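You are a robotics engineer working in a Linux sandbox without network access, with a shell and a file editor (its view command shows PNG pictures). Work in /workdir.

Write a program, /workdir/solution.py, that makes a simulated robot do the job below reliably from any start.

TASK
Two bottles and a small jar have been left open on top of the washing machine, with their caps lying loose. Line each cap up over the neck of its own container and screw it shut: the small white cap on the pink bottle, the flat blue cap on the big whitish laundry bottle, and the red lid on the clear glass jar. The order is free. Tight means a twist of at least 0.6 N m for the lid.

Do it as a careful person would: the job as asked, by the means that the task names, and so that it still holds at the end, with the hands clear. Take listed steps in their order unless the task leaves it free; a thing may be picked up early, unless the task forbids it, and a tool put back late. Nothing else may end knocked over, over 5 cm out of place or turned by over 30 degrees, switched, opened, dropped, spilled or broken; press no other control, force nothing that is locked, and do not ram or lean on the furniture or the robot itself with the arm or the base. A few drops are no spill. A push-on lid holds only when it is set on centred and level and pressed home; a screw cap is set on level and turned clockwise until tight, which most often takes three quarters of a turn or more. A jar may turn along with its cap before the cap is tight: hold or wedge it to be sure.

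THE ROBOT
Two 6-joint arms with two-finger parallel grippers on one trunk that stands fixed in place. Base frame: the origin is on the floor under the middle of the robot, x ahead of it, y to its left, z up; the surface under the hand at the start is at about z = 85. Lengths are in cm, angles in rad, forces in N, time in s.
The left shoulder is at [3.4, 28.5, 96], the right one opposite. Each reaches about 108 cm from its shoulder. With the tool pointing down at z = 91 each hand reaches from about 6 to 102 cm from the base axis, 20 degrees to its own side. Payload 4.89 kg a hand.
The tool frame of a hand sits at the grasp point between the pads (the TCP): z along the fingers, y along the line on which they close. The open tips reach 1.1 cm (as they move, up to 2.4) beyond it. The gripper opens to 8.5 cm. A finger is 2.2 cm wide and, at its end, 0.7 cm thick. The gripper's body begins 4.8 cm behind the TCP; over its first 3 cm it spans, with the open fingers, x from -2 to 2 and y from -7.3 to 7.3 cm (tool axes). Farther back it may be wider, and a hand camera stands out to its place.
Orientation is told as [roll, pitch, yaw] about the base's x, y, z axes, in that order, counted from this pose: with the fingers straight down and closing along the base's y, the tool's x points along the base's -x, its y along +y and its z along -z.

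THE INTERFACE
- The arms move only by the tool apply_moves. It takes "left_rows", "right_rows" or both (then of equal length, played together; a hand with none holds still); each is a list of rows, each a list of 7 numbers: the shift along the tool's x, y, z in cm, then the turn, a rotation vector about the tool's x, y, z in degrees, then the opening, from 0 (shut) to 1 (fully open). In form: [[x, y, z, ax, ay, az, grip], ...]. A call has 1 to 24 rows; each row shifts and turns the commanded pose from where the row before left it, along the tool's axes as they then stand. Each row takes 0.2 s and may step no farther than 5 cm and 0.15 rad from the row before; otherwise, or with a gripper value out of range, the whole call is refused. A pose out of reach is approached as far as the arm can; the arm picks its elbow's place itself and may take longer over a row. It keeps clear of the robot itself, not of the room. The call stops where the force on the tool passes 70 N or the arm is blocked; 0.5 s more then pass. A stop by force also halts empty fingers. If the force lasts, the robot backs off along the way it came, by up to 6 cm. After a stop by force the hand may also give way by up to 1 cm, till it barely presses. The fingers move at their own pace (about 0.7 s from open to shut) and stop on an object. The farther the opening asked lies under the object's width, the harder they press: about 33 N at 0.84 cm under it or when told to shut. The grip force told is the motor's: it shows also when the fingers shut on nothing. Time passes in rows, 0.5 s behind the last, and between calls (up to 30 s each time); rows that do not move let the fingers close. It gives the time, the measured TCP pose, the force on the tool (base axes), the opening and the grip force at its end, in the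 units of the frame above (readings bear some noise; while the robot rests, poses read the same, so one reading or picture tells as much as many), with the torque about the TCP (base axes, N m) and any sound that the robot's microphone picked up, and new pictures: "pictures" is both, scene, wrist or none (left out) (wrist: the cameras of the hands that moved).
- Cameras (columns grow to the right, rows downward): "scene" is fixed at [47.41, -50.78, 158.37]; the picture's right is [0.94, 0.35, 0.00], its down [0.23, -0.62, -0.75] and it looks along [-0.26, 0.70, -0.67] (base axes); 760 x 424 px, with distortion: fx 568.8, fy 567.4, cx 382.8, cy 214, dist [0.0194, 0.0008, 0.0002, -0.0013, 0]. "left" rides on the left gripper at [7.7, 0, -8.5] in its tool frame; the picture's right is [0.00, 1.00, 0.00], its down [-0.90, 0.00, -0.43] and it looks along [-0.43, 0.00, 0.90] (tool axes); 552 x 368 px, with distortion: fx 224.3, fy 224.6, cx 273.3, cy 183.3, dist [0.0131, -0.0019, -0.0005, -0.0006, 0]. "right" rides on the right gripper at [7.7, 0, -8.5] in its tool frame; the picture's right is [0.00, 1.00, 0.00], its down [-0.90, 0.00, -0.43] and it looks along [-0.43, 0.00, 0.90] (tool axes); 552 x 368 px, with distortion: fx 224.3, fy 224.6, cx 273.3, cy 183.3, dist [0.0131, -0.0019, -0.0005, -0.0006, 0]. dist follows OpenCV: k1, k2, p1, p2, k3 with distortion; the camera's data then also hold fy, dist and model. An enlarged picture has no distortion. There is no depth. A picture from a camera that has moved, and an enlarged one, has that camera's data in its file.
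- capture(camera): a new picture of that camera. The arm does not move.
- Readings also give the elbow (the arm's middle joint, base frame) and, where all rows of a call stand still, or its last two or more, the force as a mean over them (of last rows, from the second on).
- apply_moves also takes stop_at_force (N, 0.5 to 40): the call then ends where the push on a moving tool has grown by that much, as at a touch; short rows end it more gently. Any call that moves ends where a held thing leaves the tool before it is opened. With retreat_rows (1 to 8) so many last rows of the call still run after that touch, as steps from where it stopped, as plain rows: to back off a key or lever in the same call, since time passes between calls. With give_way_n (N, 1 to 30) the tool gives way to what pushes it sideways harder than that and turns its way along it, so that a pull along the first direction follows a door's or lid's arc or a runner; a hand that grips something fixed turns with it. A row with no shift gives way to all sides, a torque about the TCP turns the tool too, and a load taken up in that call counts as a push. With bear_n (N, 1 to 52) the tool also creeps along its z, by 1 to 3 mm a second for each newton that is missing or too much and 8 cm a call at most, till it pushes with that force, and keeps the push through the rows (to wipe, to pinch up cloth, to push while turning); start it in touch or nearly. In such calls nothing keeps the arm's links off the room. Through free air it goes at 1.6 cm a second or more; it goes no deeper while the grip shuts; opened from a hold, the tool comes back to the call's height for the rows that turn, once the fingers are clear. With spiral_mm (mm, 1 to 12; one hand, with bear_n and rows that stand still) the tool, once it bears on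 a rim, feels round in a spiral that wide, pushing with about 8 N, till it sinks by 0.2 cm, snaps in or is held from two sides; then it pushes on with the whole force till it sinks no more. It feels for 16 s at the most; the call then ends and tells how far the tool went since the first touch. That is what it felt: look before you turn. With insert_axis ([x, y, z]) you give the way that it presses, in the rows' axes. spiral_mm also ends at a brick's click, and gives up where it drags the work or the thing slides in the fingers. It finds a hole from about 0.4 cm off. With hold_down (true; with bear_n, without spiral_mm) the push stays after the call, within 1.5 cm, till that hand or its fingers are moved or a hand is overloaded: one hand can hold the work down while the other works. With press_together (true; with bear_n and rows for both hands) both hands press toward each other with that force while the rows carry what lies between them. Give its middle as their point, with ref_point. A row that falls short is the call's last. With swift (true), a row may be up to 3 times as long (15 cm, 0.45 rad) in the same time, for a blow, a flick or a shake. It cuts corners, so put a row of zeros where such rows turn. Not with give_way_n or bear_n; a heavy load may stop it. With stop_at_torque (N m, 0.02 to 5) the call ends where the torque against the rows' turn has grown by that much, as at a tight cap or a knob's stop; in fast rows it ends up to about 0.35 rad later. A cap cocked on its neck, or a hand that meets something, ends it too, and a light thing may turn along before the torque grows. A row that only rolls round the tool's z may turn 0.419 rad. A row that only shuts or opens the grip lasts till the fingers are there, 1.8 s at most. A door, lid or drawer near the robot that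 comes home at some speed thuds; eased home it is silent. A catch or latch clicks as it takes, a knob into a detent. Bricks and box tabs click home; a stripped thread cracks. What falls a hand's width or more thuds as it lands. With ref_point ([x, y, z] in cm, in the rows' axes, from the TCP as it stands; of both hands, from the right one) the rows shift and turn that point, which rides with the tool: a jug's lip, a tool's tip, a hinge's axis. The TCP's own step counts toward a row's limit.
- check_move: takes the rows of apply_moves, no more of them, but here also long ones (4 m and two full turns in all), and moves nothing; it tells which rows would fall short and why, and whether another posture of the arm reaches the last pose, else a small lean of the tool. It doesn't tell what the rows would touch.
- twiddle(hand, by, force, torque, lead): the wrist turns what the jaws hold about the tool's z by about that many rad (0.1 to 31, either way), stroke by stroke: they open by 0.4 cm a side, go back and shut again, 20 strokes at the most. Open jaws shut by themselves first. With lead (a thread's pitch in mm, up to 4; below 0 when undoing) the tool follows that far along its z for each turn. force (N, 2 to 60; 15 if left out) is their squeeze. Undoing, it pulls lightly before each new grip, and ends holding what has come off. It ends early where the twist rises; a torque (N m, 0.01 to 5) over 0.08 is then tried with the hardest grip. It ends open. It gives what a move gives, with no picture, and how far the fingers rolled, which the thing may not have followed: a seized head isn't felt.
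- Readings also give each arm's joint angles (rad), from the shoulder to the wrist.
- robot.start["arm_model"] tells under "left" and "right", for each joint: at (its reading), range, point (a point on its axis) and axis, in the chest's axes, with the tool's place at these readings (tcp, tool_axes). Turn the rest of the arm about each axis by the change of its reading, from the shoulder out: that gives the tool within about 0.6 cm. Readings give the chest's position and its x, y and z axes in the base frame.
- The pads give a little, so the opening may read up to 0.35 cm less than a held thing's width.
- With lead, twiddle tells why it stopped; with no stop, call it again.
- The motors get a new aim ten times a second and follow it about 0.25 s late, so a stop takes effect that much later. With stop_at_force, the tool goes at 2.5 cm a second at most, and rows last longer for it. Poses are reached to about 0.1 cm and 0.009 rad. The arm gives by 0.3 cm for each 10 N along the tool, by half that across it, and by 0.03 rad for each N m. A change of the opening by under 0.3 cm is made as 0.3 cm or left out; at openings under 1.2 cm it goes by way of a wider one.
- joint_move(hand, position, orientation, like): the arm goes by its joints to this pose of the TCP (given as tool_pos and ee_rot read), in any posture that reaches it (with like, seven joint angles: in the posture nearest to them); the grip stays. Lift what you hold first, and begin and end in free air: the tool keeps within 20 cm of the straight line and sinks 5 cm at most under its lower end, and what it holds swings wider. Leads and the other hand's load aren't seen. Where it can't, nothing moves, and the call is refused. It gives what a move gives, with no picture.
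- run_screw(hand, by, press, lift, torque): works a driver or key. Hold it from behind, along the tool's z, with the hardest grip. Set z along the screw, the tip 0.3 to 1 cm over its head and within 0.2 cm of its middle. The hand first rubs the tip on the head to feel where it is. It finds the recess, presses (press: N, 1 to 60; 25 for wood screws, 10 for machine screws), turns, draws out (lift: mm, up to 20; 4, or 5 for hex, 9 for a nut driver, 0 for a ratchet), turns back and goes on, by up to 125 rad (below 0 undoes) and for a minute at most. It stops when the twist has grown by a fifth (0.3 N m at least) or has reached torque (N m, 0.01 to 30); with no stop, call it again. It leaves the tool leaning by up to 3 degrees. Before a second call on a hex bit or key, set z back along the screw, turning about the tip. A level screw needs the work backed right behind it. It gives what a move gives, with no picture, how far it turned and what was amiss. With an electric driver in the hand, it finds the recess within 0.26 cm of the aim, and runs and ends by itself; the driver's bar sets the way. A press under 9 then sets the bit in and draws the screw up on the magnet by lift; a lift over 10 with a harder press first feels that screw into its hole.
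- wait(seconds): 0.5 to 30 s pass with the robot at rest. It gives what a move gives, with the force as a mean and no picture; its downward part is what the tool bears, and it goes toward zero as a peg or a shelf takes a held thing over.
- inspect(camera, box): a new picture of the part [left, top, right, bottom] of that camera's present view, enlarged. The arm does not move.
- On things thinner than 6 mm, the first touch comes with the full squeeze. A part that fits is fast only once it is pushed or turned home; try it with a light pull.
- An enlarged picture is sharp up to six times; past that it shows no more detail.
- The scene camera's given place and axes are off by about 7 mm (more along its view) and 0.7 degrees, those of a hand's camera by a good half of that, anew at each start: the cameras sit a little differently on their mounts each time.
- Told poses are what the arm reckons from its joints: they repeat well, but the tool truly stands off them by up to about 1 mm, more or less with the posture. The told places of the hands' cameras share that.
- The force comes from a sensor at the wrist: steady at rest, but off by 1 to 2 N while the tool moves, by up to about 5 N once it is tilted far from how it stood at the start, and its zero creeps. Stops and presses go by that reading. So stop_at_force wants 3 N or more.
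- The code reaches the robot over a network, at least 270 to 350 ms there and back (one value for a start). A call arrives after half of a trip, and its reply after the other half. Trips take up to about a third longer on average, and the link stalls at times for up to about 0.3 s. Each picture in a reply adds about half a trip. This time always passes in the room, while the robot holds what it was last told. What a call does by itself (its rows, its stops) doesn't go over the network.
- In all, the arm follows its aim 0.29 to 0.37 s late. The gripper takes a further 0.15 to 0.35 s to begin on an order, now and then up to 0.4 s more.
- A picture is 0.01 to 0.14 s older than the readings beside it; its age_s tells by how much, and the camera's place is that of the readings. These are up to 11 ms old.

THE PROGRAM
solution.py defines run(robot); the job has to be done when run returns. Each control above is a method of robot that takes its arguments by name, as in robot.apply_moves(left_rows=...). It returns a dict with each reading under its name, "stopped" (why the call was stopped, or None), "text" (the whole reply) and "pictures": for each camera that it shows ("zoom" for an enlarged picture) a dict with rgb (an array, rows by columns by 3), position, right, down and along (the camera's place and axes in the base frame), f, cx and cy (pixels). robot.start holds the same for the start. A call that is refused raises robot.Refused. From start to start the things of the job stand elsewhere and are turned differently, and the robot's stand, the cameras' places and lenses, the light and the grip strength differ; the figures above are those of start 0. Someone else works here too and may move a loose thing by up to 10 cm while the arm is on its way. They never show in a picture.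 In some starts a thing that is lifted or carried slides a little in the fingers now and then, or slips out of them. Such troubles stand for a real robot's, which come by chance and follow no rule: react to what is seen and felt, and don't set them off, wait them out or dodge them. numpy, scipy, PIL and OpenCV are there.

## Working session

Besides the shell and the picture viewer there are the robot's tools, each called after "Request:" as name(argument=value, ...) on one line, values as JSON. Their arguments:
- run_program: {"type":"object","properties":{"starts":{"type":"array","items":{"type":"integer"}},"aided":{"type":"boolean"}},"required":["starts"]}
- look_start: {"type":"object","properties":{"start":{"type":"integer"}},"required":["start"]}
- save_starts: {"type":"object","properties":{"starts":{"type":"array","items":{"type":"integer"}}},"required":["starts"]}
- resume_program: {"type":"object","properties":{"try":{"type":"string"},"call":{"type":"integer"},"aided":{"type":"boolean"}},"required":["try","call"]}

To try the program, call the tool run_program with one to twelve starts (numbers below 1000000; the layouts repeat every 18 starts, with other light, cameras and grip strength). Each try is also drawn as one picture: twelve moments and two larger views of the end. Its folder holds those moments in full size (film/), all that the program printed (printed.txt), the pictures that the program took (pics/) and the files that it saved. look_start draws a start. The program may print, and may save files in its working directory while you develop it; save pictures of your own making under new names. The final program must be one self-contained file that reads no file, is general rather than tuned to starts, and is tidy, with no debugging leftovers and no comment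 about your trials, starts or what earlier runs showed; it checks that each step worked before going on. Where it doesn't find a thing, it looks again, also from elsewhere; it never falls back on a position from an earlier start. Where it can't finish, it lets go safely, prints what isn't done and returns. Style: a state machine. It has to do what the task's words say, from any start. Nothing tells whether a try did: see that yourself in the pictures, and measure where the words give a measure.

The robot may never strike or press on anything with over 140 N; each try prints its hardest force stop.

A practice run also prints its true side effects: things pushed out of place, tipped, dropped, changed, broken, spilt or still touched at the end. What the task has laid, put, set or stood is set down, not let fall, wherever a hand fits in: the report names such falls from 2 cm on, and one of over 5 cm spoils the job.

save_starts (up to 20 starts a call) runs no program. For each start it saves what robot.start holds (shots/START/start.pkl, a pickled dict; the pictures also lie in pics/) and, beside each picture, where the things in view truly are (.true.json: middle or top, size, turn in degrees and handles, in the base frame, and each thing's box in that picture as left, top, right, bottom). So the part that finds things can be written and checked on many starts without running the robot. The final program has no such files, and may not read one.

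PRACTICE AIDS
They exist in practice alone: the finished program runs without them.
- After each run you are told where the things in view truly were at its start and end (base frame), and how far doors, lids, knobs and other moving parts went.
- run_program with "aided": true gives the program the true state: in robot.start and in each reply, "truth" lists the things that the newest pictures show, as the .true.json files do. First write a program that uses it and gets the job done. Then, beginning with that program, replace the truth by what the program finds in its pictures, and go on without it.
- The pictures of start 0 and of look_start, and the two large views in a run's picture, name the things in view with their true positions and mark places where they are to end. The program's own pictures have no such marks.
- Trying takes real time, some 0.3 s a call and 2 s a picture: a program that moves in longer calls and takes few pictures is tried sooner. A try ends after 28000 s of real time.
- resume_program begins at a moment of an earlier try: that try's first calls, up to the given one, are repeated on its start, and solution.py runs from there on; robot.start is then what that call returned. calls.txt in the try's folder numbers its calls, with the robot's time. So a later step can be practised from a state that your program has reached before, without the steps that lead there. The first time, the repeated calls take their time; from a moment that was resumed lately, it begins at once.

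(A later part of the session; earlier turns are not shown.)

```bash
cd /workdir; cat dev/p3_driver.py; cat dev/p4_seeing.py
```

```text
# ---------------------------------------------------------------------- moving

class Trouble(Exception):
    """A step did not work out."""


class Driver:
    """Turns tool poses into the robot's rows and keeps its latest readings."""

    def __init__(self, robot):
        self.robot = robot
        self.reading = robot.start
        self.arms = {hand: Arm(hand, robot.start) for hand in HANDS}
        self.opening = {hand: OPEN for hand in HANDS}

    def position(self, hand):
        return np.array(self.reading[f"{hand}_tool_pos"])

    def axes(self, hand):
        return Rotation.from_euler("xyz", self.reading[f"{hand}_ee_rot"]).as_matrix() @ FINGERS_DOWN

    def joints(self, hand):
        return self.arms[hand].inverse(self.position(hand), self.axes(hand))

    def width(self, hand):
        return self.reading[f"{hand}_grip_width"]

    def twist(self, hand):
        """The torque with which the work resists a clockwise turn."""
        return self.reading[f"{hand}_torque"][2]

    def body(self, hand):
        return self.arms[hand].spheres(self.joints(hand), self.width(hand))

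    def holds(self, hand, thing):
        return self.opening[hand] == 0 and abs(self.width(hand) + 0.15 - 2 * thing.radius) < 0.55

    def send(self, hand, rows, **options):
        """Plays rows of shift and turn; tells why they were stopped, if they were."""
        grip = self.opening[hand] / OPEN
        rows = [[*map(float, row), grip] for row in rows]
        for first in range(0, len(rows), 24):
            self.reading = self.robot.apply_moves(**{f"{hand}_rows": rows[first:first + 24]}, **options)
            if self.reading["stopped"]:
                return self.reading["stopped"]
        return None

    def follow(self, hand, positions, attitudes, **options):
        position, axes, rows = self.position(hand), self.axes(hand), []
        for next_position, next_axes in zip(positions, attitudes):
            spin = Rotation.from_matrix(axes.T @ next_axes).as_rotvec(degrees=True)
            rows.append([*axes.T @ (next_position - position), *spin])
            position, axes = next_position, next_axes
        return self.send(hand, rows, **options)

    def line(self, hand, position, axes, step=2.0, **options):
        """A straight move in steps of at most this length."""
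        start, start_axes = self.position(hand), self.axes(hand)
        spin = Rotation.from_matrix(start_axes.T @ axes).as_rotvec()
        count = int(max(apart(position, start) / step, np.linalg.norm(spin) / 0.12)) + 1
        parts = np.arange(1, count + 1)[:, None] / count
        attitudes = start_axes @ Rotation.from_rotvec(parts * spin).as_matrix()
        return self.follow(hand, start + parts * (position - start), attitudes, **options)

    def miss(self, hand, position, axes):
        """How far a hand is from a pose, a radian counting as 12 cm."""
        return max(apart(self.position(hand), position), 12 * Rotation.from_matrix(self.axes(hand).T @ axes).magnitude())

    def check_arrival(self, hand, position, axes, stopped):
        if stopped or self.miss(hand, position, axes) > 0.9:
            raise Trouble(f"the {hand} hand did not get to its place ({stopped or 'it fell short'})")

    def move(self, hand, position, axes, **options):
        """A straight move that has to arrive."""
        self.check_arrival(hand, position, axes, self.line(hand, position, axes, **options))

    def settle(self, hand, position, axes):
        """A short move, made good until it ends within a fraction of a millimetre."""
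        for _ in range(2):
            if self.miss(hand, position, axes) > 0.07:
                self.move(hand, position, axes, step=1.0)

    def along(self, hand, route):
        """Follows a route of joint angles, pausing at its corners."""
        arm, fine = self.arms[hand], np.linspace(0, 1, 200)
        for start, end in zip(route, route[1:]):
            positions, attitudes = arm.forward(start + fine[:, None] * (end - start))
            spins = Rotation.from_matrix(np.swapaxes(attitudes[:-1], 1, 2) @ attitudes[1:]).magnitude()
            effort = np.cumsum(np.maximum(apart(positions[1:], positions[:-1]) / 3.0, spins / 0.13) + 1e-9)
            count = int(effort[-1]) + 1
            parts = np.interp(np.arange(1, count + 1) / count, effort / effort[-1], fine[1:])
            positions, attitudes = arm.forward(start + parts[:, None] * (end - start))
            self.check_arrival(hand, positions[-1], attitudes[-1], self.follow(hand, positions, attitudes))

    def grip(self, hand, opening):
        if opening != self.opening[hand]:
            self.opening[hand] = opening
            self.send(hand, [np.zeros(6)])

    def clasp(self, hand, thing):
        self.grip(hand, 0.0)
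        if not self.holds(hand, thing):
            raise Trouble(f"the {hand} hand closed to {self.width(hand)} cm, not on the {thing.name}")


# ---------------------------------------------------------------------- seeing

CELL = 0.25
GRID = np.stack(np.meshgrid(np.arange(14.0, 92.0, CELL), np.arange(-44.0, 58.0, CELL), indexing="ij"), axis=-1)
CLEAR_PART = 0.575   # the upper part of a hand's picture, which its fingers leave free


class Camera:
    """A pinhole camera, and its pose once the error of its mount is allowed for."""

    def __init__(self, picture):
        self.focal = np.array([picture["f"], picture.get("fy", picture["f"])])
        self.centre = np.array([picture["cx"], picture["cy"]])
        self.size = np.array(picture["rgb"].shape[1::-1])
        self.told_position = np.array(picture["position"], float)
        self.told_axes = np.array([picture["right"], picture["down"], picture["along"]], float).T
        self.correct(np.zeros(6))

    def correct(self, error):
        self.position = self.told_position + self.told_axes @ error[:3]
        self.axes = self.told_axes @ Rotation.from_rotvec(error[3:]).as_matrix()

    def project(self, points):
        local = (points - self.position) @ self.axes
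        return local[..., :2] / np.maximum(local[..., 2:], 1e-3) * self.focal + self.centre

    def cast(self, rays, height):
        """Where rays, given in the camera's axes, meet the level at this height."""
        rays = rays @ self.axes.T
        return self.position[:2] + rays[..., :2] * (TOP_Z + height - self.position[2]) / rays[..., 2:]


@dataclass
class Sighting:
    """A thing's first circle, as one picture shows it."""
    hand: str
    camera: Camera
    mark: Mark
    ray: np.ndarray    # from the camera to the circle's middle, in the camera's axes
    scale: float       # its size against the size expected
    cover: float       # the part of it that shows

    @property
    def xy(self):
        return self.camera.cast(self.ray, self.mark.height)


class View(Camera):
    """A hand camera's picture with its edges."""

    def __init__(self, hand, picture, error):
        super().__init__(picture)
        self.correct(error)
        self.hand = hand
        rgb = picture["rgb"]
        if "dist" in picture:
            matrix = np.array([[self.focal[0], 0, self.centre[0]], [0, self.focal[1], self.centre[1]], [0, 0, 1]])
            maps = cv2.initUndistortRectifyMap(
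                matrix, np.array(picture["dist"], float), None, matrix, rgb.shape[1::-1], cv2.CV_32FC1)
            rgb = cv2.remap(rgb, *maps, cv2.INTER_CUBIC, borderMode=cv2.BORDER_REPLICATE)
        self.lab = cv2.GaussianBlur(cv2.cvtColor(rgb.astype(np.float32) / 255, cv2.COLOR_RGB2Lab), (0, 0), 1.0)
        colours = self.lab.reshape(-1, 3)
        self.white = np.median(colours[colours[:, 0] >= np.median(colours[:, 0])], axis=0)
        self.edge_ends, self.edge_weights = self._edges()

    def _edges(self):
        """Bits of edge one pixel long: the rays to both ends, and how far each stands out of the grain."""
        tensor = np.sum((cv2.Scharr(self.lab, -1, 1, 0) + 1j * cv2.Scharr(self.lab, -1, 0, 1)) ** 2, axis=-1)
        slope = np.sqrt(np.abs(tensor)).astype(np.float32) / 32
        normals = np.dstack([np.cos(np.angle(tensor) / 2), np.sin(np.angle(tensor) / 2)]).astype(np.float32)
        pixels = np.dstack(np.indices(slope.shape, dtype=np.float32)[::-1])
        before, after = (cv2.remap(slope, pixels + side * normals, None, cv2.INTER_LINEAR) for side in (-1, 1))
        grain = max(np.median(slope), 0.08)
        crest = (slope >= before) & (slope > after) & (slope > 2.5 * grain)
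        crest[:2] = crest[-2:] = crest[:, :2] = crest[:, -2:] = False
        slope, before, after, normals = slope[crest], before[crest], after[crest], normals[crest]
        middles = pixels[crest] + normals * (0.5 * (before - after) / (before - 2 * slope + after))[:, None]
        halves = normals[:, ::-1] * (-0.5, 0.5)
        ends = (np.array([middles - halves, middles + halves]) - self.centre) / self.focal
        return np.pad(ends, ((0, 0), (0, 0), (0, 1)), constant_values=1.0), np.clip((slope / grain - 2) / 3, 0, 1)

    def edges_on(self, mark):
        """The edges laid on each circle's level: places, outward normals, shares of the circle, its number.

        Edges may face either way on the first circle.  Of the others only the near half counts.
        """
        steep = unit(self.edge_ends[0] @ self.axes.T)[:, 2] < -0.3
        parts = []
        for number, (radius, height) in enumerate(mark.circles):
            first, second = self.cast(self.edge_ends[:, steep], height)
            shares = self.edge_weights[steep] * apart(first, second) / (2 * np.pi * radius)
            normals = unit(second - first)[:, ::-1] * (-1, 1)
            normals *= np.sign(dot(normals, self.position[:2] - first))[:, None]
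            for side in (1,) if number else (1, -1):
                parts.append(((first + second) / 2, side * normals, shares, np.full(len(shares), number)))
        return [np.concatenate(part) for part in zip(*parts)]

    @staticmethod
    def votes(mark, edges, first_cell, cell, shape):
        """For each cell, the share of the circles whose edges point to it as their middle."""
        places, normals, shares, numbers = edges
        cells = (places - mark.radii[numbers, None] * normals - first_cell) / cell + 0.5
        return np.histogram2d(*cells.T, shape, [(0, shape[0]), (0, shape[1])], weights=shares)[0]

    def colours(self, points):
        """Lab colours, counted from white, at a 2-D array of points; NaN outside the picture."""
        pixels = self.project(points).astype(np.float32)
        return cv2.remap(self.lab, pixels, None, cv2.INTER_LINEAR, borderValue=(np.nan,) * 3) - self.white

    def level_colours(self, height):
        return self.colours(np.dstack([GRID, np.full(GRID.shape[:2], TOP_Z + height)]))

    def likeness(self, mark):
        """How much each cell of GRID looks like the middle of this mark."""
        votes = self.votes(mark, self.edges_on(mark), GRID[0, 0], CELL, GRID.shape[:2])
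        circles = 2 * np.pi * (cv2.GaussianBlur(votes, (0, 0), 1.0) - cv2.GaussianBlur(votes, (0, 0), 4.0))
        colours = self.level_colours(mark.height)
        tinted = np.all((colours > mark.least) & (colours < mark.most), axis=-1)
        likeness = np.maximum(circles, 0) * cv2.blur(tinted.astype(float), (5, 5))
        return cv2.GaussianBlur(cv2.dilate(likeness, np.ones((3, 3))), (0, 0), 1.2)

    def fit(self, mark, guess, reach):
        """The best fit of the mark's circles to the edges, with their middle within reach of a guess."""
        edges = self.edges_on(mark)
        near = apart(edges[0], guess) < mark.radii.max() + 1.5 * reach
        edges = [part[near] for part in edges]
        offsets = np.arange(-reach, reach, 0.05)
        grid = guess + np.stack(np.meshgrid(offsets, offsets, indexing="ij"), axis=-1)
        votes = cv2.GaussianBlur(self.votes(mark, edges, grid[0, 0], 0.05, grid.shape[:2]), (0, 0), 2.0)
        fits = [self._refine(mark, edges, middle) for middle in itertools.islice(peaks(votes, grid, 0.35), 5)]
        return max(fits, key=lambda fit: fit[0])[1]

    def _refine(self, mark, edges, middle):
        """Draws the circles to the edges near them; gives a merit and the sighting."""
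        places, normals, shares, numbers = edges
        radii, scale = mark.radii[numbers], 1.0
        for tolerance in (0.2, 0.15, 0.1, 0.08, 0.06, 0.06):
            outward = unit(places - middle)
            misses = apart(places, middle) - scale * radii
            weights = shares * (dot(outward, normals) > 0.94) * np.maximum(1 - (misses / tolerance) ** 2, 0) ** 2
            terms = np.column_stack([outward, radii])
            stiffness = terms.T @ (terms * weights[:, None]) + 0.005 * np.eye(3)
            step = np.linalg.solve(stiffness, terms.T @ (weights * misses))
            middle, scale = middle + step[:2], scale + step[2]
        angles = np.arctan2(outward[:, 1], outward[:, 0])
        sectors = np.histogram2d(numbers, angles, (len(mark.circles), 36), [(0, len(mark.circles)), (-np.pi, np.pi)],
                                 weights=shares * (weights > 0))[0]
        covers = np.minimum(1.3 * 36 * sectors, 1).mean(axis=1)
        clutter = shares[(numbers == 0) & (misses < -0.2 * radii)].sum() / 2
        ray = (at_height(middle, mark.height) - self.position) @ self.axes
        merit = covers[0] + 0.6 * covers[1:].sum() - 0.3 * min(clutter, 1.0) - 2 * abs(scale - 1)
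        return merit, Sighting(self.hand, self, mark, ray, scale, covers[0])

    def find(self, mark, guess, reach):
        """A sighting of the whole mark near a guess, or None."""
        sighting = self.fit(mark, guess, reach)
        inside = at_height(sighting.xy, mark.height) + 0.55 * mark.radii[0] * ring(16)
        colour = np.median(self.colours(inside[None])[0], axis=0)
        tinted = np.all((colour > mark.least) & (colour < mark.most))
        return sighting if tinted and sighting.cover > 0.55 and abs(sighting.scale - 1) < 0.08 else None


def peaks(values, grid, spacing, least=-1.0):
    """The places of a map's peaks, the highest first."""
    values = values.copy()
    while values.max() > least:
        place = grid[np.unravel_index(values.argmax(), values.shape)]
        values[apart(grid, place) < spacing] = least
        yield place


def likely_places(views, mark):
    """The two places that look most like this mark in all the views together."""
    return list(itertools.islice(peaks(sum(view.likeness(mark) for view in views), GRID, 3.0, 0.12), 2))


def find_room(views):
    """Finds the washer's top as a rectangle of known size with darker ground all round it."""
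    steps = np.zeros((2, *GRID.shape[:2]))
    for view in views:
        lightness = view.level_colours(0.0)[..., 0]
        for axis in (0, 1):
            rise = np.roll(lightness, -2, axis) - np.roll(lightness, 2, axis)
            steps[axis] += np.nan_to_num(np.tanh(rise / 10))
    depth, width = np.round(np.array(Room.SIZE) / CELL).astype(int)
    along_y, along_x = np.cumsum(steps[0], axis=1), np.cumsum(steps[1], axis=0)
    ends, sides = along_y[:, width:] - along_y[:, :-width], along_x[depth:] - along_x[:-depth]
    match = ends[:-depth] - ends[depth:] + sides[:, :-width] - sides[:, width:]
    return Room(GRID[np.unravel_index(match.argmax(), match.shape)])


class Eyes:
    """The two hand cameras."""

    def __init__(self, driver):
        self.driver = driver
        self.errors = {hand: np.zeros(6) for hand in HANDS}
        self.cameras = {hand: Camera(driver.reading["pictures"][hand]) for hand in HANDS}
        self.mounts = {}
        for hand, camera in self.cameras.items():
            axes = driver.axes(hand)
            self.mounts[hand] = (camera.position - driver.position(hand)) @ axes, axes.T @ camera.axes

    def camera(self, hand):
        """A hand's camera where it stands now."""
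        camera, (position, axes) = self.cameras[hand], self.mounts[hand]
        camera.told_position = self.driver.position(hand) + self.driver.axes(hand) @ position
        camera.told_axes = self.driver.axes(hand) @ axes
        camera.correct(self.errors[hand])
        return camera

    def faces(self, hand, point, farthest):
        """Whether a point is well inside the picture and is seen from above."""
        camera = self.camera(hand)
        across, down = camera.project(point) / camera.size
        distance = apart(point, camera.position)
        in_picture = 0.07 < across < 0.93 and 0.05 < down < (0.75 if abs(across - 0.5) < 0.1 else CLEAR_PART)
        return in_picture and distance < farthest and camera.position[2] - point[2] > 0.55 * distance

    def overview(self, hand):
        picture = self.driver.robot.capture(camera=hand)["pictures"][hand]
        clear = picture["rgb"][:int(CLEAR_PART * len(picture["rgb"]))]
        return View(hand, {**picture, "rgb": clear}, self.errors[hand])

    def close_up(self, hand, point, span=4.5):
        """An enlarged view of what lies within span of a point."""
        camera = self.camera(hand)
        depth = max(dot(point - camera.position, camera.axes[:, 2]), 1.0)
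        half = np.clip(camera.focal[0] * span / depth, 31, camera.size[1] / 2)
        middle = np.clip(camera.project(point), half, camera.size - half)
        box = [int(edge) for edge in (*(middle - half), *(middle + half))]
        return View(hand, self.driver.robot.inspect(camera=hand, box=box)["pictures"]["zoom"], self.errors[hand])

    def find(self, hand, mark, guess, reach=1.5):
        return self.close_up(hand, at_height(guess, mark.height)).find(mark, guess, reach)

    def calibrate(self, groups):
        """Sets the mounts' errors so that the sightings in each group, all of one thing, agree."""
        def misses(errors):
            rows = [errors / np.tile([0.3, 0.3, 0.3, 0.005, 0.005, 0.005], 2)]
            self.errors = dict(zip(HANDS, errors.reshape(2, 6)))
            for group in groups:
                for sighting in group:
                    sighting.camera.correct(self.errors[sighting.hand])
                places = np.array([sighting.xy for sighting in group])
                rows.append((places - places.mean(axis=0)).ravel() / 0.04)
                for sighting, xy in zip(group, places):
                    distance = apart(at_height(xy, sighting.mark.height), sighting.camera.position)
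                    scale = sighting.scale * distance / np.linalg.norm(sighting.ray)
                    rows.append([(scale - 1) * sighting.mark.radii[0] / 0.03])
            return np.concatenate(rows)

        misses(least_squares(misses, np.zeros(12), loss="soft_l1", x_scale="jac").x)
```

```bash
cd /workdir; cat dev/p5_machine.py; cat dev/log.py
```

```text
# ----------------------------------------------------------- the state machine

# Poses to look over the top from, as (hand, TCP, azimuth, dip); each hand waits at its first.
LOOKOUTS = (
    ("right", (28, -26, 124), 35, 70),
    ("left", (28, 36, 124), -30, 70),
    ("left", (42, 22, 128), -85, 78),
    ("left", (42, 2, 126), 80, 80),
    ("right", (42, -2, 128), 85, 78),
    ("right", (42, 16, 126), -80, 80),
    ("right", (40, 8, 126), 0, 74),
    ("left", (40, 10, 122), 0, 90),
    ("left", (46, 0, 116), -20, 62),
    ("right", (46, 20, 116), 20, 62),
)
CALIBRATION_LOOKOUTS = 6

# Until it has been seen, the room is taken to be tight and the whole top to be full of things.
TIGHT_ROOM = Room(np.array([23.0, -23.0]))
FULL_TOP = {Thing("anything", ((40.0, 22.0),), None): np.array([66.0, 10.0])}

SNUG_TWIST = 0.25    # a cap is run down quickly until it resists by this much
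TIGHT_TWIST = 0.78   # and is then turned slowly until it resists by this much
LEAST_TWIST = 0.62   # enough where the fingers slip before that
MOST_TROUBLES = 12
MOST_SHIFTS = 8


class State(Enum):
    SURVEY = auto()
    CHOOSE = auto()
    HOLD = auto()
    CARRY = auto()
    FETCH = auto()
    SET_ON = auto()
    RUN_DOWN = auto()
    TIGHTEN = auto()
    LET_GO = auto()
    RECOVER = auto()
    DONE = auto()


class Capper:
    """Each state is a method that does one step, checks it and names the next state."""

    def __init__(self, robot):
        self.driver = Driver(robot)
        self.eyes = Eyes(self.driver)
        self.room = None
        self.places = {}       # where the things on the top stand
        self.capped = set()    # jobs whose cap sits on its neck
        self.tight = set()
        self.moves = []        # (thing, place) for what is to be put back, the last first
        self.ways_out = {}     # for a hand in close quarters: the opening and the pose to leave by
        self.failed = set()
        self.troubles = self.shifts = 0
        self.plan = None
        self.cap_depth = 0.0   # of the held cap's top under the TCP
        self.turned = 0.0      # degrees, since the cap was set on

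    def run(self):
        state = State.SURVEY
        while state is not State.DONE:
            try:
                state = getattr(self, state.name.lower())()
            except (Trouble, self.driver.robot.Refused) as trouble:
                print(f"{state.name.lower()}: {trouble}")
                self.troubles += 1
                state = State.RECOVER if self.troubles <= MOST_TROUBLES + 2 else State.DONE
        for job in JOBS:
            if job not in self.tight:
                print(f"Not done: the {job.cap.name} is not screwed tight on the {job.container.name}.")
        for thing, _ in self.moves:
            print(f"Not done: the {thing.name} is not back in its place.")

    # ---- helpers

    def planner(self):
        return Planner(self.driver.arms, self.room or TIGHT_ROOM, self.places or FULL_TOP, frozenset(self.failed))

    def mark(self, thing):
        """What shows of a thing from above: of a shut container, its cap."""
        for job in self.capped:
            if job.container == thing:
                return job.cap.mark.raised(job.rim + CAP_TIGHT - job.cap.height)
        return thing.mark

    def travel(self, hand, position, axes, cap=None):
        driver = self.driver
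        if driver.miss(hand, position, axes) < 0.5:
            return
        load = [np.array([(0, 0, self.cap_depth + cap.height / 2, 0.9)]) + np.pad((cap.radius - 0.8) * ring(8), ((0, 0), (0, 1)))] if cap else []
        route = self.planner().route(hand, driver.joints(hand), driver.arms[hand].inverse(position, axes),
                                     driver.width(hand), load, driver.body(OTHER[hand]))
        if route is None:
            raise Trouble(f"there is no free way for the {hand} hand")
        driver.along(hand, route)

    def go_to_lookout(self, hand, position, azimuth, dip):
        self.travel(hand, np.array(position, float), attitude(azimuth, dip))
        self.driver.grip(hand, OPEN)

    def park(self, hand):
        self.go_to_lookout(*next(lookout for lookout in LOOKOUTS if lookout[0] == hand))

    def release(self, hand):
        """Opens a hand that is in close quarters and backs it out."""
        if hand in self.ways_out:
            opening, position, axes = self.ways_out[hand]
            self.driver.grip(hand, opening)
            self.driver.move(hand, position, axes, step=1.2)
            del self.ways_out[hand]

    def sight(self, hand, thing, farthest=34.0):
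        """Where a hand's camera sees a thing near its known place; None if it does not."""
        mark, xy = self.mark(thing), self.places[thing]
        sighting = self.eyes.faces(hand, at_height(xy, mark.height), farthest) and self.eyes.find(hand, mark, xy)
        return sighting.xy if sighting else None

    def locate(self, thing, leeway=1.0):
        """Measures the place of the thing that is held or about to be; the free hand moves to see it."""
        driver, hold, hand = self.driver, self.plan.hold, self.plan.turner
        planner = self.planner()
        holder = joined(driver.body(hold.hand), *(planner.body(hold.hand, hold.position(xy), hold.axes, OPEN)
                                                  for xy in (self.places[thing], self.plan.spot)))

        def sightings():
            yield self.sight(hold.hand, thing)
            yield self.sight(hand, thing)
            for pose in planner.viewpoints(hand, driver.joints(hand), thing, self.mark(thing), holder)[:4:3]:
                self.travel(hand, *pose)
                yield self.sight(hand, thing, farthest=60.0)

        xy = next((xy for xy in sightings() if xy is not None), None)
        if xy is None or apart(xy, self.places[thing]) > leeway:
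            raise Trouble(f"the {thing.name} is not where it was")
        self.places[thing] = xy

    def take_to(self, spot):
        """Moves the held thing to a spot, just clear of the top, and lets it stand there by itself."""
        driver, hold = self.driver, self.plan.hold
        start = driver.position(hold.hand)
        end = start + np.append(spot - self.places[hold.thing], 0.0)
        try:
            driver.move(hold.hand, start + CARRY_HEIGHT * UP, hold.axes, step=0.2)
            driver.move(hold.hand, end + CARRY_HEIGHT * UP, hold.axes, step=0.9)
        finally:
            end = np.append(driver.position(hold.hand)[:2], start[2])
            self.places[hold.thing] = self.places[hold.thing] + (end - start)[:2]
            self.ways_out[hold.hand] = hold.opening, end - STAND_OFF * hold.axes[:, 2], hold.axes
            driver.line(hold.hand, end, hold.axes, step=0.2)
        if not driver.holds(hold.hand, hold.thing):
            raise Trouble(f"the {hold.thing.name} slipped out of the fingers")
        driver.grip(hold.hand, hold.opening)

    def stroke(self, step, twist):
        """Grips the cap afresh and turns it clockwise; tells whether it resisted by this twist."""
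        driver, job, hand = self.driver, self.plan.job, self.plan.turner
        first, last = self.plan.stroke
        top = max(job.rim + CAP_SEATED - self.turned / 900, job.rim + CAP_TIGHT)
        position, axes = at_height(self.places[job.container], grip_height(job.cap, top)), attitude(first)
        driver.grip(hand, 2 * job.cap.radius + FINGER_PLAY)
        driver.along(hand, [driver.joints(hand), driver.arms[hand].inverse(position, axes)])
        driver.settle(hand, position, axes)
        driver.clasp(hand, job.cap)
        before = driver.joints(hand)[5]
        rows = [(0, 0, 0, 0, 0, step)] * min(24, int((first - last) / step))
        stopped = driver.send(hand, rows, bear_n=8, stop_at_torque=twist)
        self.turned += np.degrees(abs(driver.joints(hand)[5] - before))
        self.ways_out[hand] = 2 * job.cap.radius + FINGER_PLAY, position + HOVER * UP, driver.axes(hand)
        if stopped and "torque" not in stopped:
            raise Trouble(f"the {job.cap.name} could not be turned ({stopped})")
        if not driver.holds(self.plan.hold.hand, job.container):
            raise Trouble(f"the {job.container.name} is no longer held")
        return bool(stopped)

    # ---- the states

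    def survey(self):
        """Looks from one lookout after another until each thing's place is confirmed."""
        if self.troubles > MOST_TROUBLES:
            return State.DONE
        things = [DOSING_CUP, *(job.container for job in JOBS), *(job.cap for job in JOBS if job not in self.capped)]
        known, self.places = self.places, {}
        views, groups = [], {thing: [] for thing in things}
        found = {}
        try:
            for hand, *lookout in LOOKOUTS:
                self.park(OTHER[hand])
                self.go_to_lookout(hand, *lookout)
                views.append(self.eyes.overview(hand))
                calibrating = self.room is None and len(views) <= CALIBRATION_LOOKOUTS
                for thing in things:
                    if thing not in found or calibrating and thing != DOSING_CUP:
                        group = self.search(hand, thing, views, groups[thing], known.get(thing))
                        if group:
                            found[thing] = group
                if calibrating and len(views) == CALIBRATION_LOOKOUTS:
                    self.eyes.calibrate(list(found.values()))
                    for view in views:
                        view.correct(self.eyes.errors[view.hand])
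                    self.room = find_room(views)
                if self.room and len(found) == len(things):
                    break
            for hand in HANDS:
                self.park(hand)
        finally:
            self.places = known
        self.places = {thing: np.median([sighting.xy for sighting in group], axis=0) for thing, group in found.items()}
        for thing in things:
            if thing not in found:
                print(f"The {thing.name} is not to be seen.")
        return State.CHOOSE

    def search(self, hand, thing, views, sightings, known):
        """Looks closely at a thing's likely places; gives the sightings that confirm one, if any do."""
        mark = self.mark(thing)
        guesses = [sighting.xy for sighting in sightings[-1:]] + ([] if known is None else [known])
        for peak in likely_places(views, mark):
            if all(apart(peak, guess) > 2.0 for guess in guesses):
                guesses.append(peak)
        for guess in guesses[:3]:
            sighting = self.eyes.faces(hand, at_height(guess, mark.height), 75.0) and self.eyes.find(hand, mark, guess, 2.5)
            if sighting:
                sightings.append(sighting)
                group = [other for other in sightings if apart(other.xy, sighting.xy) < 2.0]
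                if len({other.camera.told_position.tobytes() for other in group}) > 1 or known is not None and apart(known, sighting.xy) < 0.8:
                    return group
        return None

    def choose(self):
        """Plans to shut a container; else to make room for that; else to put something back."""
        planner = self.planner()
        jobs = [job for job in JOBS if job not in self.tight and job.container in self.places
                and (job in self.capped or job.cap in self.places)]
        self.moves = [(thing, xy) for thing, xy in self.moves if thing in self.places]
        self.plan = next(filter(None, map(planner.capping, jobs)), None)
        if not self.plan and self.shifts < MOST_SHIFTS:
            self.plan = next(filter(None, map(planner.make_room, jobs)), None)
            self.shifts += bool(self.plan)
        self.putting_back = not self.plan
        for move in list(self.moves) if not self.plan else ():
            thing, xy = move
            if apart(self.places[thing], xy) < 2.0:
                self.moves = [other for other in self.moves if other is not move]
                continue
            spots = xy + np.vstack([(0, 0), *(distance * ring(8)[:, :2] for distance in (0.8, 1.6))])
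            self.plan = planner.shift(thing, spots[planner.free_way(thing, spots)])
            if self.plan:
                break
        return State.HOLD if self.plan else State.DONE

    def hold(self):
        """Takes hold of the plan's thing from the side."""
        driver, hold = self.driver, self.plan.hold
        self.failed.add(hold)
        self.travel(hold.hand, hold.position(self.places[hold.thing], STAND_OFF), hold.axes)
        driver.grip(hold.hand, hold.opening)
        self.locate(hold.thing)
        xy = self.places[hold.thing]
        driver.settle(hold.hand, hold.position(xy, STAND_OFF), hold.axes)
        self.ways_out[hold.hand] = hold.opening, hold.position(xy, STAND_OFF), hold.axes
        driver.move(hold.hand, hold.position(xy), hold.axes, step=0.5, stop_at_force=12)
        driver.clasp(hold.hand, hold.thing)
        self.failed.discard(hold)
        return State.CARRY

    def carry(self):
        """Moves the held thing to the plan's spot, if it is to stand elsewhere."""
        plan, thing = self.plan, self.plan.hold.thing
        self.origin = self.places[thing]
        if apart(plan.spot, self.origin) > 1.5:
            if not self.putting_back:
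                self.moves.insert(0, (thing, self.origin))
            self.take_to(plan.spot)
        if not plan.job:
            return State.LET_GO
        self.driver.clasp(plan.hold.hand, thing)
        self.locate(thing, leeway=1.3)
        return State.SET_ON if plan.job in self.capped else State.FETCH

    def fetch(self):
        """Picks the loose cap up from above."""
        driver, cap, hand = self.driver, self.plan.job.cap, self.plan.turner
        yaws = self.planner().pick_yaws(cap, hand, driver.body(OTHER[hand]), margin=WORK_MARGIN / 2)
        if not yaws:
            raise Trouble(f"there is no room to pick the {cap.name} up")
        axes, height = attitude(yaws[0]), grip_height(cap, cap.height)
        driver.grip(hand, 2 * cap.radius + PICK_PLAY)
        self.travel(hand, at_height(self.places[cap], height + HOVER), axes)
        xy = self.sight(hand, cap)
        if xy is None or apart(xy, self.places[cap]) > 1.0:
            raise Trouble(f"the {cap.name} is not where it was")
        self.places[cap] = xy
        driver.settle(hand, at_height(xy, height + HOVER), axes)
        self.ways_out[hand] = driver.opening[hand], at_height(xy, height + HOVER), axes
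        driver.move(hand, at_height(xy, height), axes, step=0.5, stop_at_force=8)
        driver.clasp(hand, cap)
        self.cap_depth = driver.position(hand)[2] - TOP_Z - cap.height
        del self.places[cap]
        _, *pose = self.ways_out.pop(hand)
        driver.move(hand, *pose, step=1.0)
        return State.SET_ON

    def set_on(self):
        """Lines the cap up over its neck and sets it on."""
        driver, job, hand = self.driver, self.plan.job, self.plan.turner
        cap, axes, xy = job.cap, attitude(self.plan.stroke[0]), self.places[job.container]
        seat = TOP_Z + job.rim + CAP_SEATED + self.cap_depth
        hover = at_height(xy, grip_height(cap, job.rim + CAP_SEATED) + HOVER)
        if job in self.capped:
            driver.grip(hand, 2 * cap.radius + FINGER_PLAY)
            self.travel(hand, hover, axes)
            driver.settle(hand, hover, axes)
            self.ways_out[hand] = 2 * cap.radius + FINGER_PLAY, hover, axes
            return State.RUN_DOWN
        self.travel(hand, hover, axes, cap)
        position = driver.position(hand)
        view = self.eyes.close_up(hand, position - 2.6 * UP, span=3.8)
        held = view.find(cap.mark.raised(position[2] - self.cap_depth - TOP_Z - cap.height), position[:2], 1.2)
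        neck = view.fit(job.container.mark, xy, 0.4)
        if not held:
            raise Trouble(f"the {cap.name} does not lie level in the fingers")
        if neck.cover > 0.2 and apart(neck.xy, xy) < 0.4:
            xy = self.places[job.container] = neck.xy
        target = np.append(position[:2] + xy - held.xy, seat)
        driver.settle(hand, target + 1.6 * UP, axes)
        driver.line(hand, target - 0.5 * UP, axes, step=0.3, stop_at_force=4)
        if driver.position(hand)[2] > seat + 0.3:
            driver.send(hand, [np.zeros(6)] * 3, bear_n=10, spiral_mm=6)
        if driver.position(hand)[2] > seat + 0.5 or not driver.holds(hand, cap):
            driver.line(hand, hover, axes)
            raise Trouble(f"the {cap.name} did not go onto the neck")
        self.capped.add(job)
        self.turned = 0.0
        self.ways_out[hand] = 2 * cap.radius + FINGER_PLAY, hover, axes
        return State.RUN_DOWN

    def run_down(self):
        """Turns the cap, a stroke at a time, until it begins to resist."""
        if self.stroke(7.5, SNUG_TWIST):
            return State.TIGHTEN
        if self.turned > 1100:
            raise Trouble(f"the {self.plan.job.cap.name} turns without taking hold")
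        return State.RUN_DOWN

    def tighten(self):
        """Turns the cap slowly until it is tight."""
        if self.stroke(3.0, TIGHT_TWIST) or self.driver.twist(self.plan.turner) >= LEAST_TWIST:
            self.tight.add(self.plan.job)
            return State.LET_GO
        if self.turned > 1100:
            raise Trouble(f"the {self.plan.job.cap.name} does not get tight")
        return State.TIGHTEN

    def let_go(self):
        """Takes both hands away; a container that was moved to be shut is put back first."""
        plan, thing = self.plan, self.plan.hold.thing
        self.release(plan.turner)
        self.park(plan.turner)
        if plan.job and apart(self.places[thing], self.origin) > 2.0:
            self.take_to(self.origin)
        self.release(plan.hold.hand)
        self.park(plan.hold.hand)
        return State.SURVEY

    def recover(self):
        """Sets down what is held and takes the hands away, to look and plan afresh."""
        hands = (self.plan.turner, self.plan.hold.hand) if self.plan else HANDS
        for hand in hands:
            self.release(hand)
        for hand in hands:
            self.park(hand)
        return State.SURVEY


def run(robot):
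    Capper(robot).run()


# ---- debugging wrapper
import time as _time
_NM={'polish remover bottle':'pink','laundry liquid bottle':'laun','blend jar':'jar'}
def _things(r):
    out={}
    for t in r.get('truth') or []:
        if t['name']=='lid':
            out[min({'white':3.2,'blue':4.4,'red':5.4}.items(),key=lambda kv:abs(kv[1]-max(t['size'])))[0]]=t
        elif t['name'] in _NM: out[_NM[t['name']]]=t
    return out
class _Spy:
    def __init__(s,robot):
        s._r=robot; s.start=robot.start; s.Refused=robot.Refused; s.f=open('log.txt','w'); s.n=0; s.last={}; s.t=0
    def say(s,*a):
        print(*a,file=s.f,flush=True)
    def __getattr__(s,name):
        fn=getattr(s._r,name)
        def call(**k):
            s.n+=1
            r=fn(**k)
            opt={a:b for a,b in k.items() if not a.endswith('_rows')}
            if name=='apply_moves' or 'time' in r and name not in('inspect','capture'):
                h='left' if 'left_rows' in k or k.get('hand')=='left' else 'right'; s.t=r['time']
                L=[l for l in r['text'].split('\n') if not l.startswith(('left_','right_','time','chest')) and 'joints allow' not in l and 'stopped in row' not in l]
                s.say(f"  #{s.n} t={r['time']} {h[0]} n={len(k.get(h+'_rows',[]))} {opt or ''} p={r[h+'_tool_pos']} yaw={np.degrees(r[h+'_ee_rot'][2]):.0f} F={r[h+'_contact_force']} T={r[h+'_torque']} w={r[h+'_grip_width']}"+(f" STOP {r['stopped'][:70]}" if r['stopped'] else '')+(f' {L}' if L else ''))
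            else: s.say(f"  #{s.n} {name} {opt}")
            for n,t in _things(r).items():
                c=np.array(t['centre'])
                if n not in s.last or np.abs(c-s.last[n]).max()>0.12:
                    s.say(f"     truth {n} {t['centre']} yaw {t['yaw']} tilt {t['tilt']}"); s.last[n]=c
            return r
        return call
def run(robot):
    spy=_Spy(robot); C=Capper(spy)
    for st in State:
        n=st.name.lower()
        if hasattr(C,n):
            def wrap(f=getattr(C,n),n=n):
                spy.say(n.upper()); t=_time.process_time()
                try: r=f()
                except Exception as e:
                    spy.say('  !!',repr(e)); raise
                if n=='choose' and C.plan:
                    p=C.plan; h=p.hold
                    msg=f"t={spy.t:.0f} #{spy.n} {'cap' if p.job else 'shift'} {h.thing.name[:5]} {h.hand[0]} az{h.azimuth:.0f} dip{h.dip}{'u' if h.camera_up else ''} {np.round(C.places[h.thing],1)}->{np.round(p.spot,1)} {[round(float(x)) for x in p.stroke]} cpu={_time.process_time()-t:.0f}"
                    spy.say('  '+msg); print(msg)
                if n=='survey': spy.say('  ',{t.name[:5]:np.round(xy,2).tolist() for t,xy in C.places.items()},C.room and C.room.corner)
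                if n in('run_down','tighten'): spy.say(f'   turned {C.turned:.0f}')
                return r
            setattr(C,n,wrap)
    fd=View.find
    def find(self,mark,guess,reach):
        s=self.fit(mark,guess,reach); r=fd(self,mark,guess,reach)
        spy.say(f"     find r={mark.radii[0]} h={mark.height:.2f} guess={np.round(guess,2)} -> {np.round(s.xy,2)} cover={s.cover:.2f} scale={s.scale:.3f} {'ok' if r else 'NO'}")
        return r
    View.find=find
    C.run()
    print('end t=%.0f calls=%d'%(spy.t,spy.n))
```

```bash
cd /workdir; cat dev/lib.py dev/fake.py dev/both.sh dev/t2.py dev/pic.py; cat v/look.py; ls runs shots | head -80
```

```text
import pickle,sys,json,time,glob,types
exec(''.join(open(f'/workdir/dev/{n}.py').read() for n in ('p1_geometry','p2_planning','p3_driver','p4_seeing','p5_machine')))
np.set_printoptions(precision=2,suppress=True,linewidth=200)
def start(s): return pickle.load(open(f'/workdir/shots/{s%18}/start.pkl','rb'))
import re
from PIL import Image
def run_pics(d):
    calls=[(int(m[1]),m[2]) for l in open(d+'/log.txt') for m in [re.match(r"  #(\d+) (?:inspect|capture) \{'camera': '(\w+)",l)] if m]
    files=sorted((f for f in glob.glob(d+'/pics/*.png') if '/000_' not in f),key=lambda f:int(f.split('/')[-1].split('_')[0]))
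    return {c:(h,f) for (c,h),f in zip(calls,files)}
def load_pic(f):
    p=json.load(open(f[:-4]+'.json')); p['rgb']=np.array(Image.open(f).convert('RGB')); return p
"""kinematic stand-in for the robot, to exercise planning and the state machine"""
import pickle,sys,json,time,glob,types
src=''.join(open(f'dev/{n}.py').read() for n in ('p1_geometry','p2_planning','p3_driver','p4_seeing','p5_machine'))
exec(src)
exec('NM='+open('dev/t2.py').read().split('NM=')[1].split("if __name__")[0])
np.set_printoptions(precision=1,suppress=True,linewidth=200)
class Fake:
    class Refused(Exception): pass
    def __init__(s,st,P,corner):
        s.start={k:v for k,v in st.items()}; s.P=dict(P); s.room=Room(corner); s.t=0; s.calls=0; s.pics=0
        s.pos={h:np.array(st[h+'_tool_pos']) for h in HANDS}; s.R={h:Rotation.from_euler('xyz',st[h+'_ee_rot']).as_matrix()@FINGERS_DOWN for h in HANDS}
        s.w={h:8.5 for h in HANDS}; s.held={h:None for h in HANDS}; s.z={t:0. for t in P}; s.turn={}; s.on={}
        s.arms={h:Arm(h,st) for h in HANDS}; s.worst=(9,None); s.far={t:0 for t in P}
    def reply(s,stop=None):
        r={'stopped':stop,'time':s.t,'text':''}
        for h in HANDS:
            r[h+'_tool_pos']=s.pos[h].copy(); r[h+'_ee_rot']=Rotation.from_matrix(s.R[h]@FINGERS_DOWN).as_euler('xyz'); r[h+'_grip_width']=round(s.w[h],2); r[h+'_torque']=[0,0,0]; r[h+'_contact_force']=[0,0,0]
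        return r
    def apply_moves(s,left_rows=None,right_rows=None,**o):
        h='left' if left_rows else 'right'; s.calls+=1; s.t+=0.9
        for row in left_rows or right_rows:
            s.t+=0.2; d=s.R[h]@row[:3]; assert np.linalg.norm(d)<=5
            assert np.linalg.norm(row[3:6])<=(24 if row[3]==row[4]==0 else 8.6),row
            t=s.held[h]; job=next((j for j in JOBS if j.cap==t),None)
            if job and apart(s.P[t],s.P[job.container])<0.3 and s.z[t]+d[2]<job.rim+CAP_SEATED-t.height and 'stop_at_force' in o:
                s.on[t]=job; return s.reply('the force changed')
            s.pos[h]=s.pos[h]+d; s.R[h]=s.R[h]@Rotation.from_rotvec(row[3:6],degrees=True).as_matrix()
            if t: 
                s.P[t]=s.P[t]+d[:2]; s.z[t]+=d[2]
                for c,j in s.on.items():
                    if j.container==t: s.P[c]=s.P[t]
            if t in s.on and 'stop_at_torque' in o:
                s.turn[t]=s.turn.get(t,0)+row[5]
                if (s.turn[t]-250)*0.04>o['stop_at_torque']: return s.reply('the torque grew')
            if row[6]==0:
                if not t:
                    near=[q for q in s.P if apart(s.P[q],s.pos[h][:2])<2.0 and 0<s.pos[h][2]-TOP_Z-s.z[q]<q.height+1.5]
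                    t=s.held[h]=max(near,key=lambda q:s.z[q]) if near else None
                s.w[h]=2*t.radius-.1 if t else 0
            else: s.held[h]=None; s.w[h]=row[6]*8.5
            j=s.arms[h].inverse(s.pos[h],s.R[h]); b=s.arms[h].spheres(j,s.w[h]); g=OTHER[h]
            skip=[q for q in s.P if apart(s.P[q],s.pos[h][:2])<9.5 and (s.z[q]>0.1 or q in s.skip()) or s.z[q]>0.1]
            gap=min(Planner(s.arms,s.room,s.P).clearance(b,skip),gap_between(b,s.arms[g].spheres(s.arms[g].inverse(s.pos[g],s.R[g]),s.w[g]))+0.7)
            if not s.arms[h].allows(j): gap=min(gap,0.111)
            if gap<s.worst[0]: s.worst=(round(float(gap),2),s.where())
        return s.reply()
def trial(st,P,corner,verbose=False):
    F=Fake(st,P,corner); C=Capper(F); log=[]
    F.skip=lambda:[C.plan.hold.thing,C.plan.job and C.plan.job.cap] if C.plan else []
    F.where=lambda:C.cur
    E=C.eyes; rng=np.random.default_rng(1)
    def thing_of(mark):
        for t in F.P:
            if t.mark.circles[0][0]==mark.circles[0][0] and t.mark.least==mark.least and abs(t.mark.height+F.z[t]-mark.height)<1: return t
    def sighting(hand,mark,guess,reach):
        t=thing_of(mark)
        if t and apart(F.P[t],guess)<reach: return types.SimpleNamespace(xy=F.P[t]+rng.normal(0,.03,2),cover=1,scale=1,camera=types.SimpleNamespace(told_position=F.pos[hand].copy()))
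    def close_up(hand,point,span=0):
        F.pics+=1; F.t+=.6; return types.SimpleNamespace(find=lambda *a:sighting(hand,*a),fit=lambda *a:sighting(hand,*a))
    def overview(hand):
        F.pics+=1; F.t+=.6
        return types.SimpleNamespace(hand=hand,correct=lambda e:0,seen=[t for t in F.P if E.faces(hand,at_height(F.P[t],t.mark.height+F.z[t]),99)])
    E.close_up=close_up; E.overview=overview; E.calibrate=lambda g:log.append('cal'+''.join(str(len(x)) for x in g))
    g=globals(); g['find_room']=lambda v:Room(corner); g['likely_places']=lambda views,mark:[F.P[thing_of(mark)]] if any(thing_of(mark) in v.seen for v in views) else []
    for stt in State:
        n=stt.name.lower()
        if hasattr(C,n):
            def wrap(f=getattr(C,n),n=n):
                C.cur=n; r=f()
                if n=='choose' and C.plan: log.append(fmt(C.plan,C.places))
                return r
            setattr(C,n,wrap)
    t=time.time(); C.run()
    return f"{len(C.tight)} t={F.t:.0f} calls={F.calls} pics={F.pics} worst={F.worst} off={max(apart(F.P[q],P[q]) for q in (JAR,PINK_BOTTLE,LAUNDRY_BOTTLE)):.1f} cpu={time.time()-t:.0f}"+(' '+' | '.join(log) if verbose or len(C.tight)<3 else ' '+log[0]+' n=%d'%(len(log)-1))
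def random_layout(seed):
    rng=np.random.default_rng(seed); off=np.array([rng.choice([0,0,0,5]),rng.choice([-5,0,5])]); c=np.array([26,-18])+off
    while True:
        x=rng.uniform(30,48.5); y=rng.uniform(-6,5)
        P={DOSING_CUP:np.array([70.,-8])+off,RED_LID:np.array([max(x-1,c[0]+3),y-10]),WHITE_CAP:np.array([max(x,c[0]+4),y+3]),BLUE_CAP:np.array([max(x,c[0]+4),y+18])}
        P[LAUNDRY_BOTTLE]=rng.uniform([46,-13],[61,5]); P[JAR]=rng.uniform([43,-1],[65,21]); P[PINK_BOTTLE]=rng.uniform([43,8],[65,32])
        if seed%2:
            t=list(P)[rng.integers(1,7)]; P[t]=P[t]+rng.uniform(4,10)*ring(36)[rng.integers(36),:2]
        if all(apart(P[a],P[b])>a.radius+b.radius+(2 if min(a.height,b.height)<2 else 3) for a in P for b in P if a!=b) and all(Room(c).on_top(P[a],2) for a in P): return P,c
if __name__=='__main__':
    for s in map(int,[a for a in sys.argv[1:] if a!='v']):
        st=pickle.load(open(f'shots/{s%18}/start.pkl','rb'))
        P,c=layout(s) if s<18 else random_layout(s)
        print(s,trial(st,P,c,'v' in sys.argv),flush=True)
#!/bin/bash
# usage: both.sh first last
cd /workdir; export OMP_NUM_THREADS=1 OPENBLAS_NUM_THREADS=1
python3 dev/fake.py $3 $(seq $1 2 $2) > v/o1.txt 2>&1 & python3 dev/fake.py $3 $(seq $(($1+1)) 2 $2) > v/o2.txt 2>&1; wait; cat v/o1.txt v/o2.txt | cut -c1-400
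import pickle,sys,json,time,glob
exec(open('dev/p1_geometry.py').read()+open('dev/p2_planning.py').read())
np.set_printoptions(precision=1,suppress=True,linewidth=200)
NM={'polish remover bottle':PINK_BOTTLE,'laundry liquid bottle':LAUNDRY_BOTTLE,'blend jar':JAR}
def layout(s):
    P={}
    for f in glob.glob(f'shots/{s}/pics/000_*.true.json'):
        for t in json.load(open(f))['things']:
            if t['name']=='lid': P[{3.2:WHITE_CAP,4.4:BLUE_CAP,5.4:RED_LID}[t['size'][0]]]=np.array(t['centre'][:2])
            elif t['name'] in NM: P[NM[t['name']]]=np.array(t['centre'][:2])
            elif t['name']=='hand towel' and t['centre'][0]>30: off=np.array(t['centre'][:2])-[61.5,58.3]
    P[DOSING_CUP]=np.array([70,-8])+off
    return P,np.array([26,-18])+off
def fmt(p,P):
    h=p.hold
    return f"{'CAP' if p.job else 'shift'} {h.thing.name[:4]} {h.hand[0]} az{h.azimuth:.0f} d{h.dip}{'u' if h.camera_up else ''} {p.spot-P[h.thing] if apart(p.spot,P[h.thing]) else ''}"+(f" s{p.stroke[0]-p.stroke[1]:.0f}" if p.job else '')
if __name__=='__main__':
  st=pickle.load(open('shots/0/start.pkl','rb'))
  A={h:Arm(h,st) for h in HANDS}
  for s in map(int,sys.argv[1:]):
    P,c=layout(s); pl=Planner(A,Room(c),P); todo=list(JOBS); o=[]; t=time.time()
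    for k in range(9):
        if not todo: break
        p=next(filter(None,itertools.chain((pl.capping(j) for j in todo),(pl.make_room(j) for j in todo))),None)
        if not p: o.append('STUCK'); break
        o.append(fmt(p,P))
        if p.job: todo.remove(p.job); del P[p.job.cap]
        else: P[p.hold.thing]=p.spot
    print(s,' | '.join(o),'%.0fs'%(time.time()-t),flush=True)
"""pic.py rundir out.png cols call... : montage of the pictures of these calls"""
import sys,glob,re,subprocess
d=sys.argv[1]; calls=[int(m[1]) for l in open(d+'/log.txt') for m in [re.match(r'  #(\d+) (inspect|capture)',l)] if m]
files=sorted((f for f in glob.glob(d+'/pics/*.png') if '/000_' not in f),key=lambda f:int(f.split('/')[-1].split('_')[0]))
M=dict(zip(calls,files))
if __name__=='__main__': subprocess.run(['python3','/workdir/dev/mont.py',sys.argv[2],sys.argv[3]]+[M[int(c)] for c in sys.argv[4:]]); print(len(calls),len(files))
exec(open('dev/lib.py').read())
exec('NM='+open('dev/t2.py').read().split('NM=')[1].split("if __name__")[0])
exec('def random_layout'+open('dev/fake.py').read().split('def random_layout')[1].split("if __name__")[0])
st=start(0); A={h:Arm(h,st) for h in HANDS}
P=Planner(A,Room(np.array([28.5,-18]),5.0),FULL_TOP)
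PARK={'left':((38,28,128),-60,85),'right':((30,-36,120),35,70)}
PB={h:P.body(h,np.array(p,float),attitude(az,d),8.5) for h,(p,az,d) in PARK.items()}
print([P.pose_clearance(h,np.array([p],float),attitude(az,d)[None],8.5) for h,(p,az,d) in PARK.items()])
L=[layout(s)[0] for s in range(18)]+[random_layout(s)[0] for s in range(18,90)]
rng=np.random.default_rng(0)
for l in L[18:]:
    t=list(l)[1+rng.integers(3)]
    q=rng.uniform([28,-22],[72,42])
    if all(apart(q,l[o])>o.radius+t.radius+1 for o in l if o!=t): l[t]=q
T=[(i,t) for i,l in enumerate(L) for t in l]; pts=np.array([at_height(L[i][t],t.mark.height) for i,t in T])
CAM=np.array([[0,1,0],[-.9,0,-.43],[-.43,0,.9]]).T
def seen(h,p,a):
    eye=p+a@CAMERA_PLACE; loc=(pts-eye)@(a@CAM); uv=(loc[:,:2]/np.maximum(loc[:,2:],1e-3)*224+[273,183])/[552,368]; d=apart(pts,eye)
    ok=(uv[:,0]>.07)&(uv[:,0]<.93)&(uv[:,1]>.05)&(uv[:,1]<.54)&(d<66)&(eye[2]-pts[:,2]>.6*d)
    lines=np.linspace(eye,pts,40,axis=1)
    ok&=gaps_to((lines[:,::2],np.zeros(20)),PB[OTHER[h]]).min(1)>1
    own=P.body(h,p,a,8.5); k=own[1]>4.35; ok&=gaps_to((lines[:,6::2],np.zeros(17)),(own[0][k],own[1][k])).min(1)>1
    for o in (LAUNDRY_BOTTLE,PINK_BOTTLE,DOSING_CUP):
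        xy=np.array([L[i][o] for i,t in T]); g=thing_distance(lines,o,(xy[:,:1],xy[:,1:])).min(1)
        ok&=(g>.6*R)|np.array([t==o for i,t in T])
    return ok,unit(pts-eye)
R=np.array([t.mark.radii[0] for i,t in T])
C=[]
for h,(p,az,d) in PARK.items(): C.append(((h,p,az,d),)+seen(h,np.array(p,float),attitude(az,d)))
while len(C)<900:
    h=HANDS[len(C)%2]; p=(int(2*rng.integers(13,26)),int(2*rng.integers(-15,20)),int(2*rng.integers(58,66))); az=int(10*rng.integers(-12,13)); d=int(5*rng.integers(12,19))
    if P.pose_clearance(h,np.array([p],float),attitude(az,d)[None],8.5,other=PB[OTHER[h]])[0]>2.8 and abs(A[h].inverse(np.array(p,float),attitude(az,d))[0]-.3)<.8: C.append(((h,p,az,d),)+seen(h,np.array(p,float),attitude(az,d)))
def score(S):
    n=sum(C[i][1].astype(int) for i in S); pairs=np.zeros(len(T))
    for i,j in itertools.combinations(S,2): pairs+=C[i][1]&C[j][1]&(dot(C[i][2],C[j][2])<np.cos(np.radians(17)))
    return (np.mean(n>0)+2*np.mean(pairs>0)+.5*np.mean(pairs>2),np.mean(n>0).round(3),np.mean(pairs>0).round(3),np.mean(pairs>2).round(3))
S=[0,1]; print(score(S))
for h in ('left','left','right','right','right','left','right','left'):
    S.append(max((i for i in range(len(C)) if C[i][0][0]==h and i not in S),key=lambda i:score(S+[i])[0]))
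    if len(S)==6:
        for _ in range(2):
            for k in range(2,6): S[k]=max((i for i in range(len(C)) if C[i][0][0]==C[S[k]][0][0]),key=lambda i:score(S[:k]+[i]+S[k+1:])[0])
for k in range(len(S)): print(C[S[k]][0],C[S[k]][1].mean().round(2),score(S[:k+1]))
runs:
002_start0
003_start0
004_start0
005_start5
006_start5
007_start5
008_start5
009_start10
009_start15
009_start3
009_start4
010_start10
010_start12
010_start15
010_start17
010_start2
010_start8
011_start1
011_start4
011_start5
012_start1
013_start1
014_start1

shots:
0
1
10
11
12
13
14
15
16
17
2
3
4
5
6
7
8
9
```

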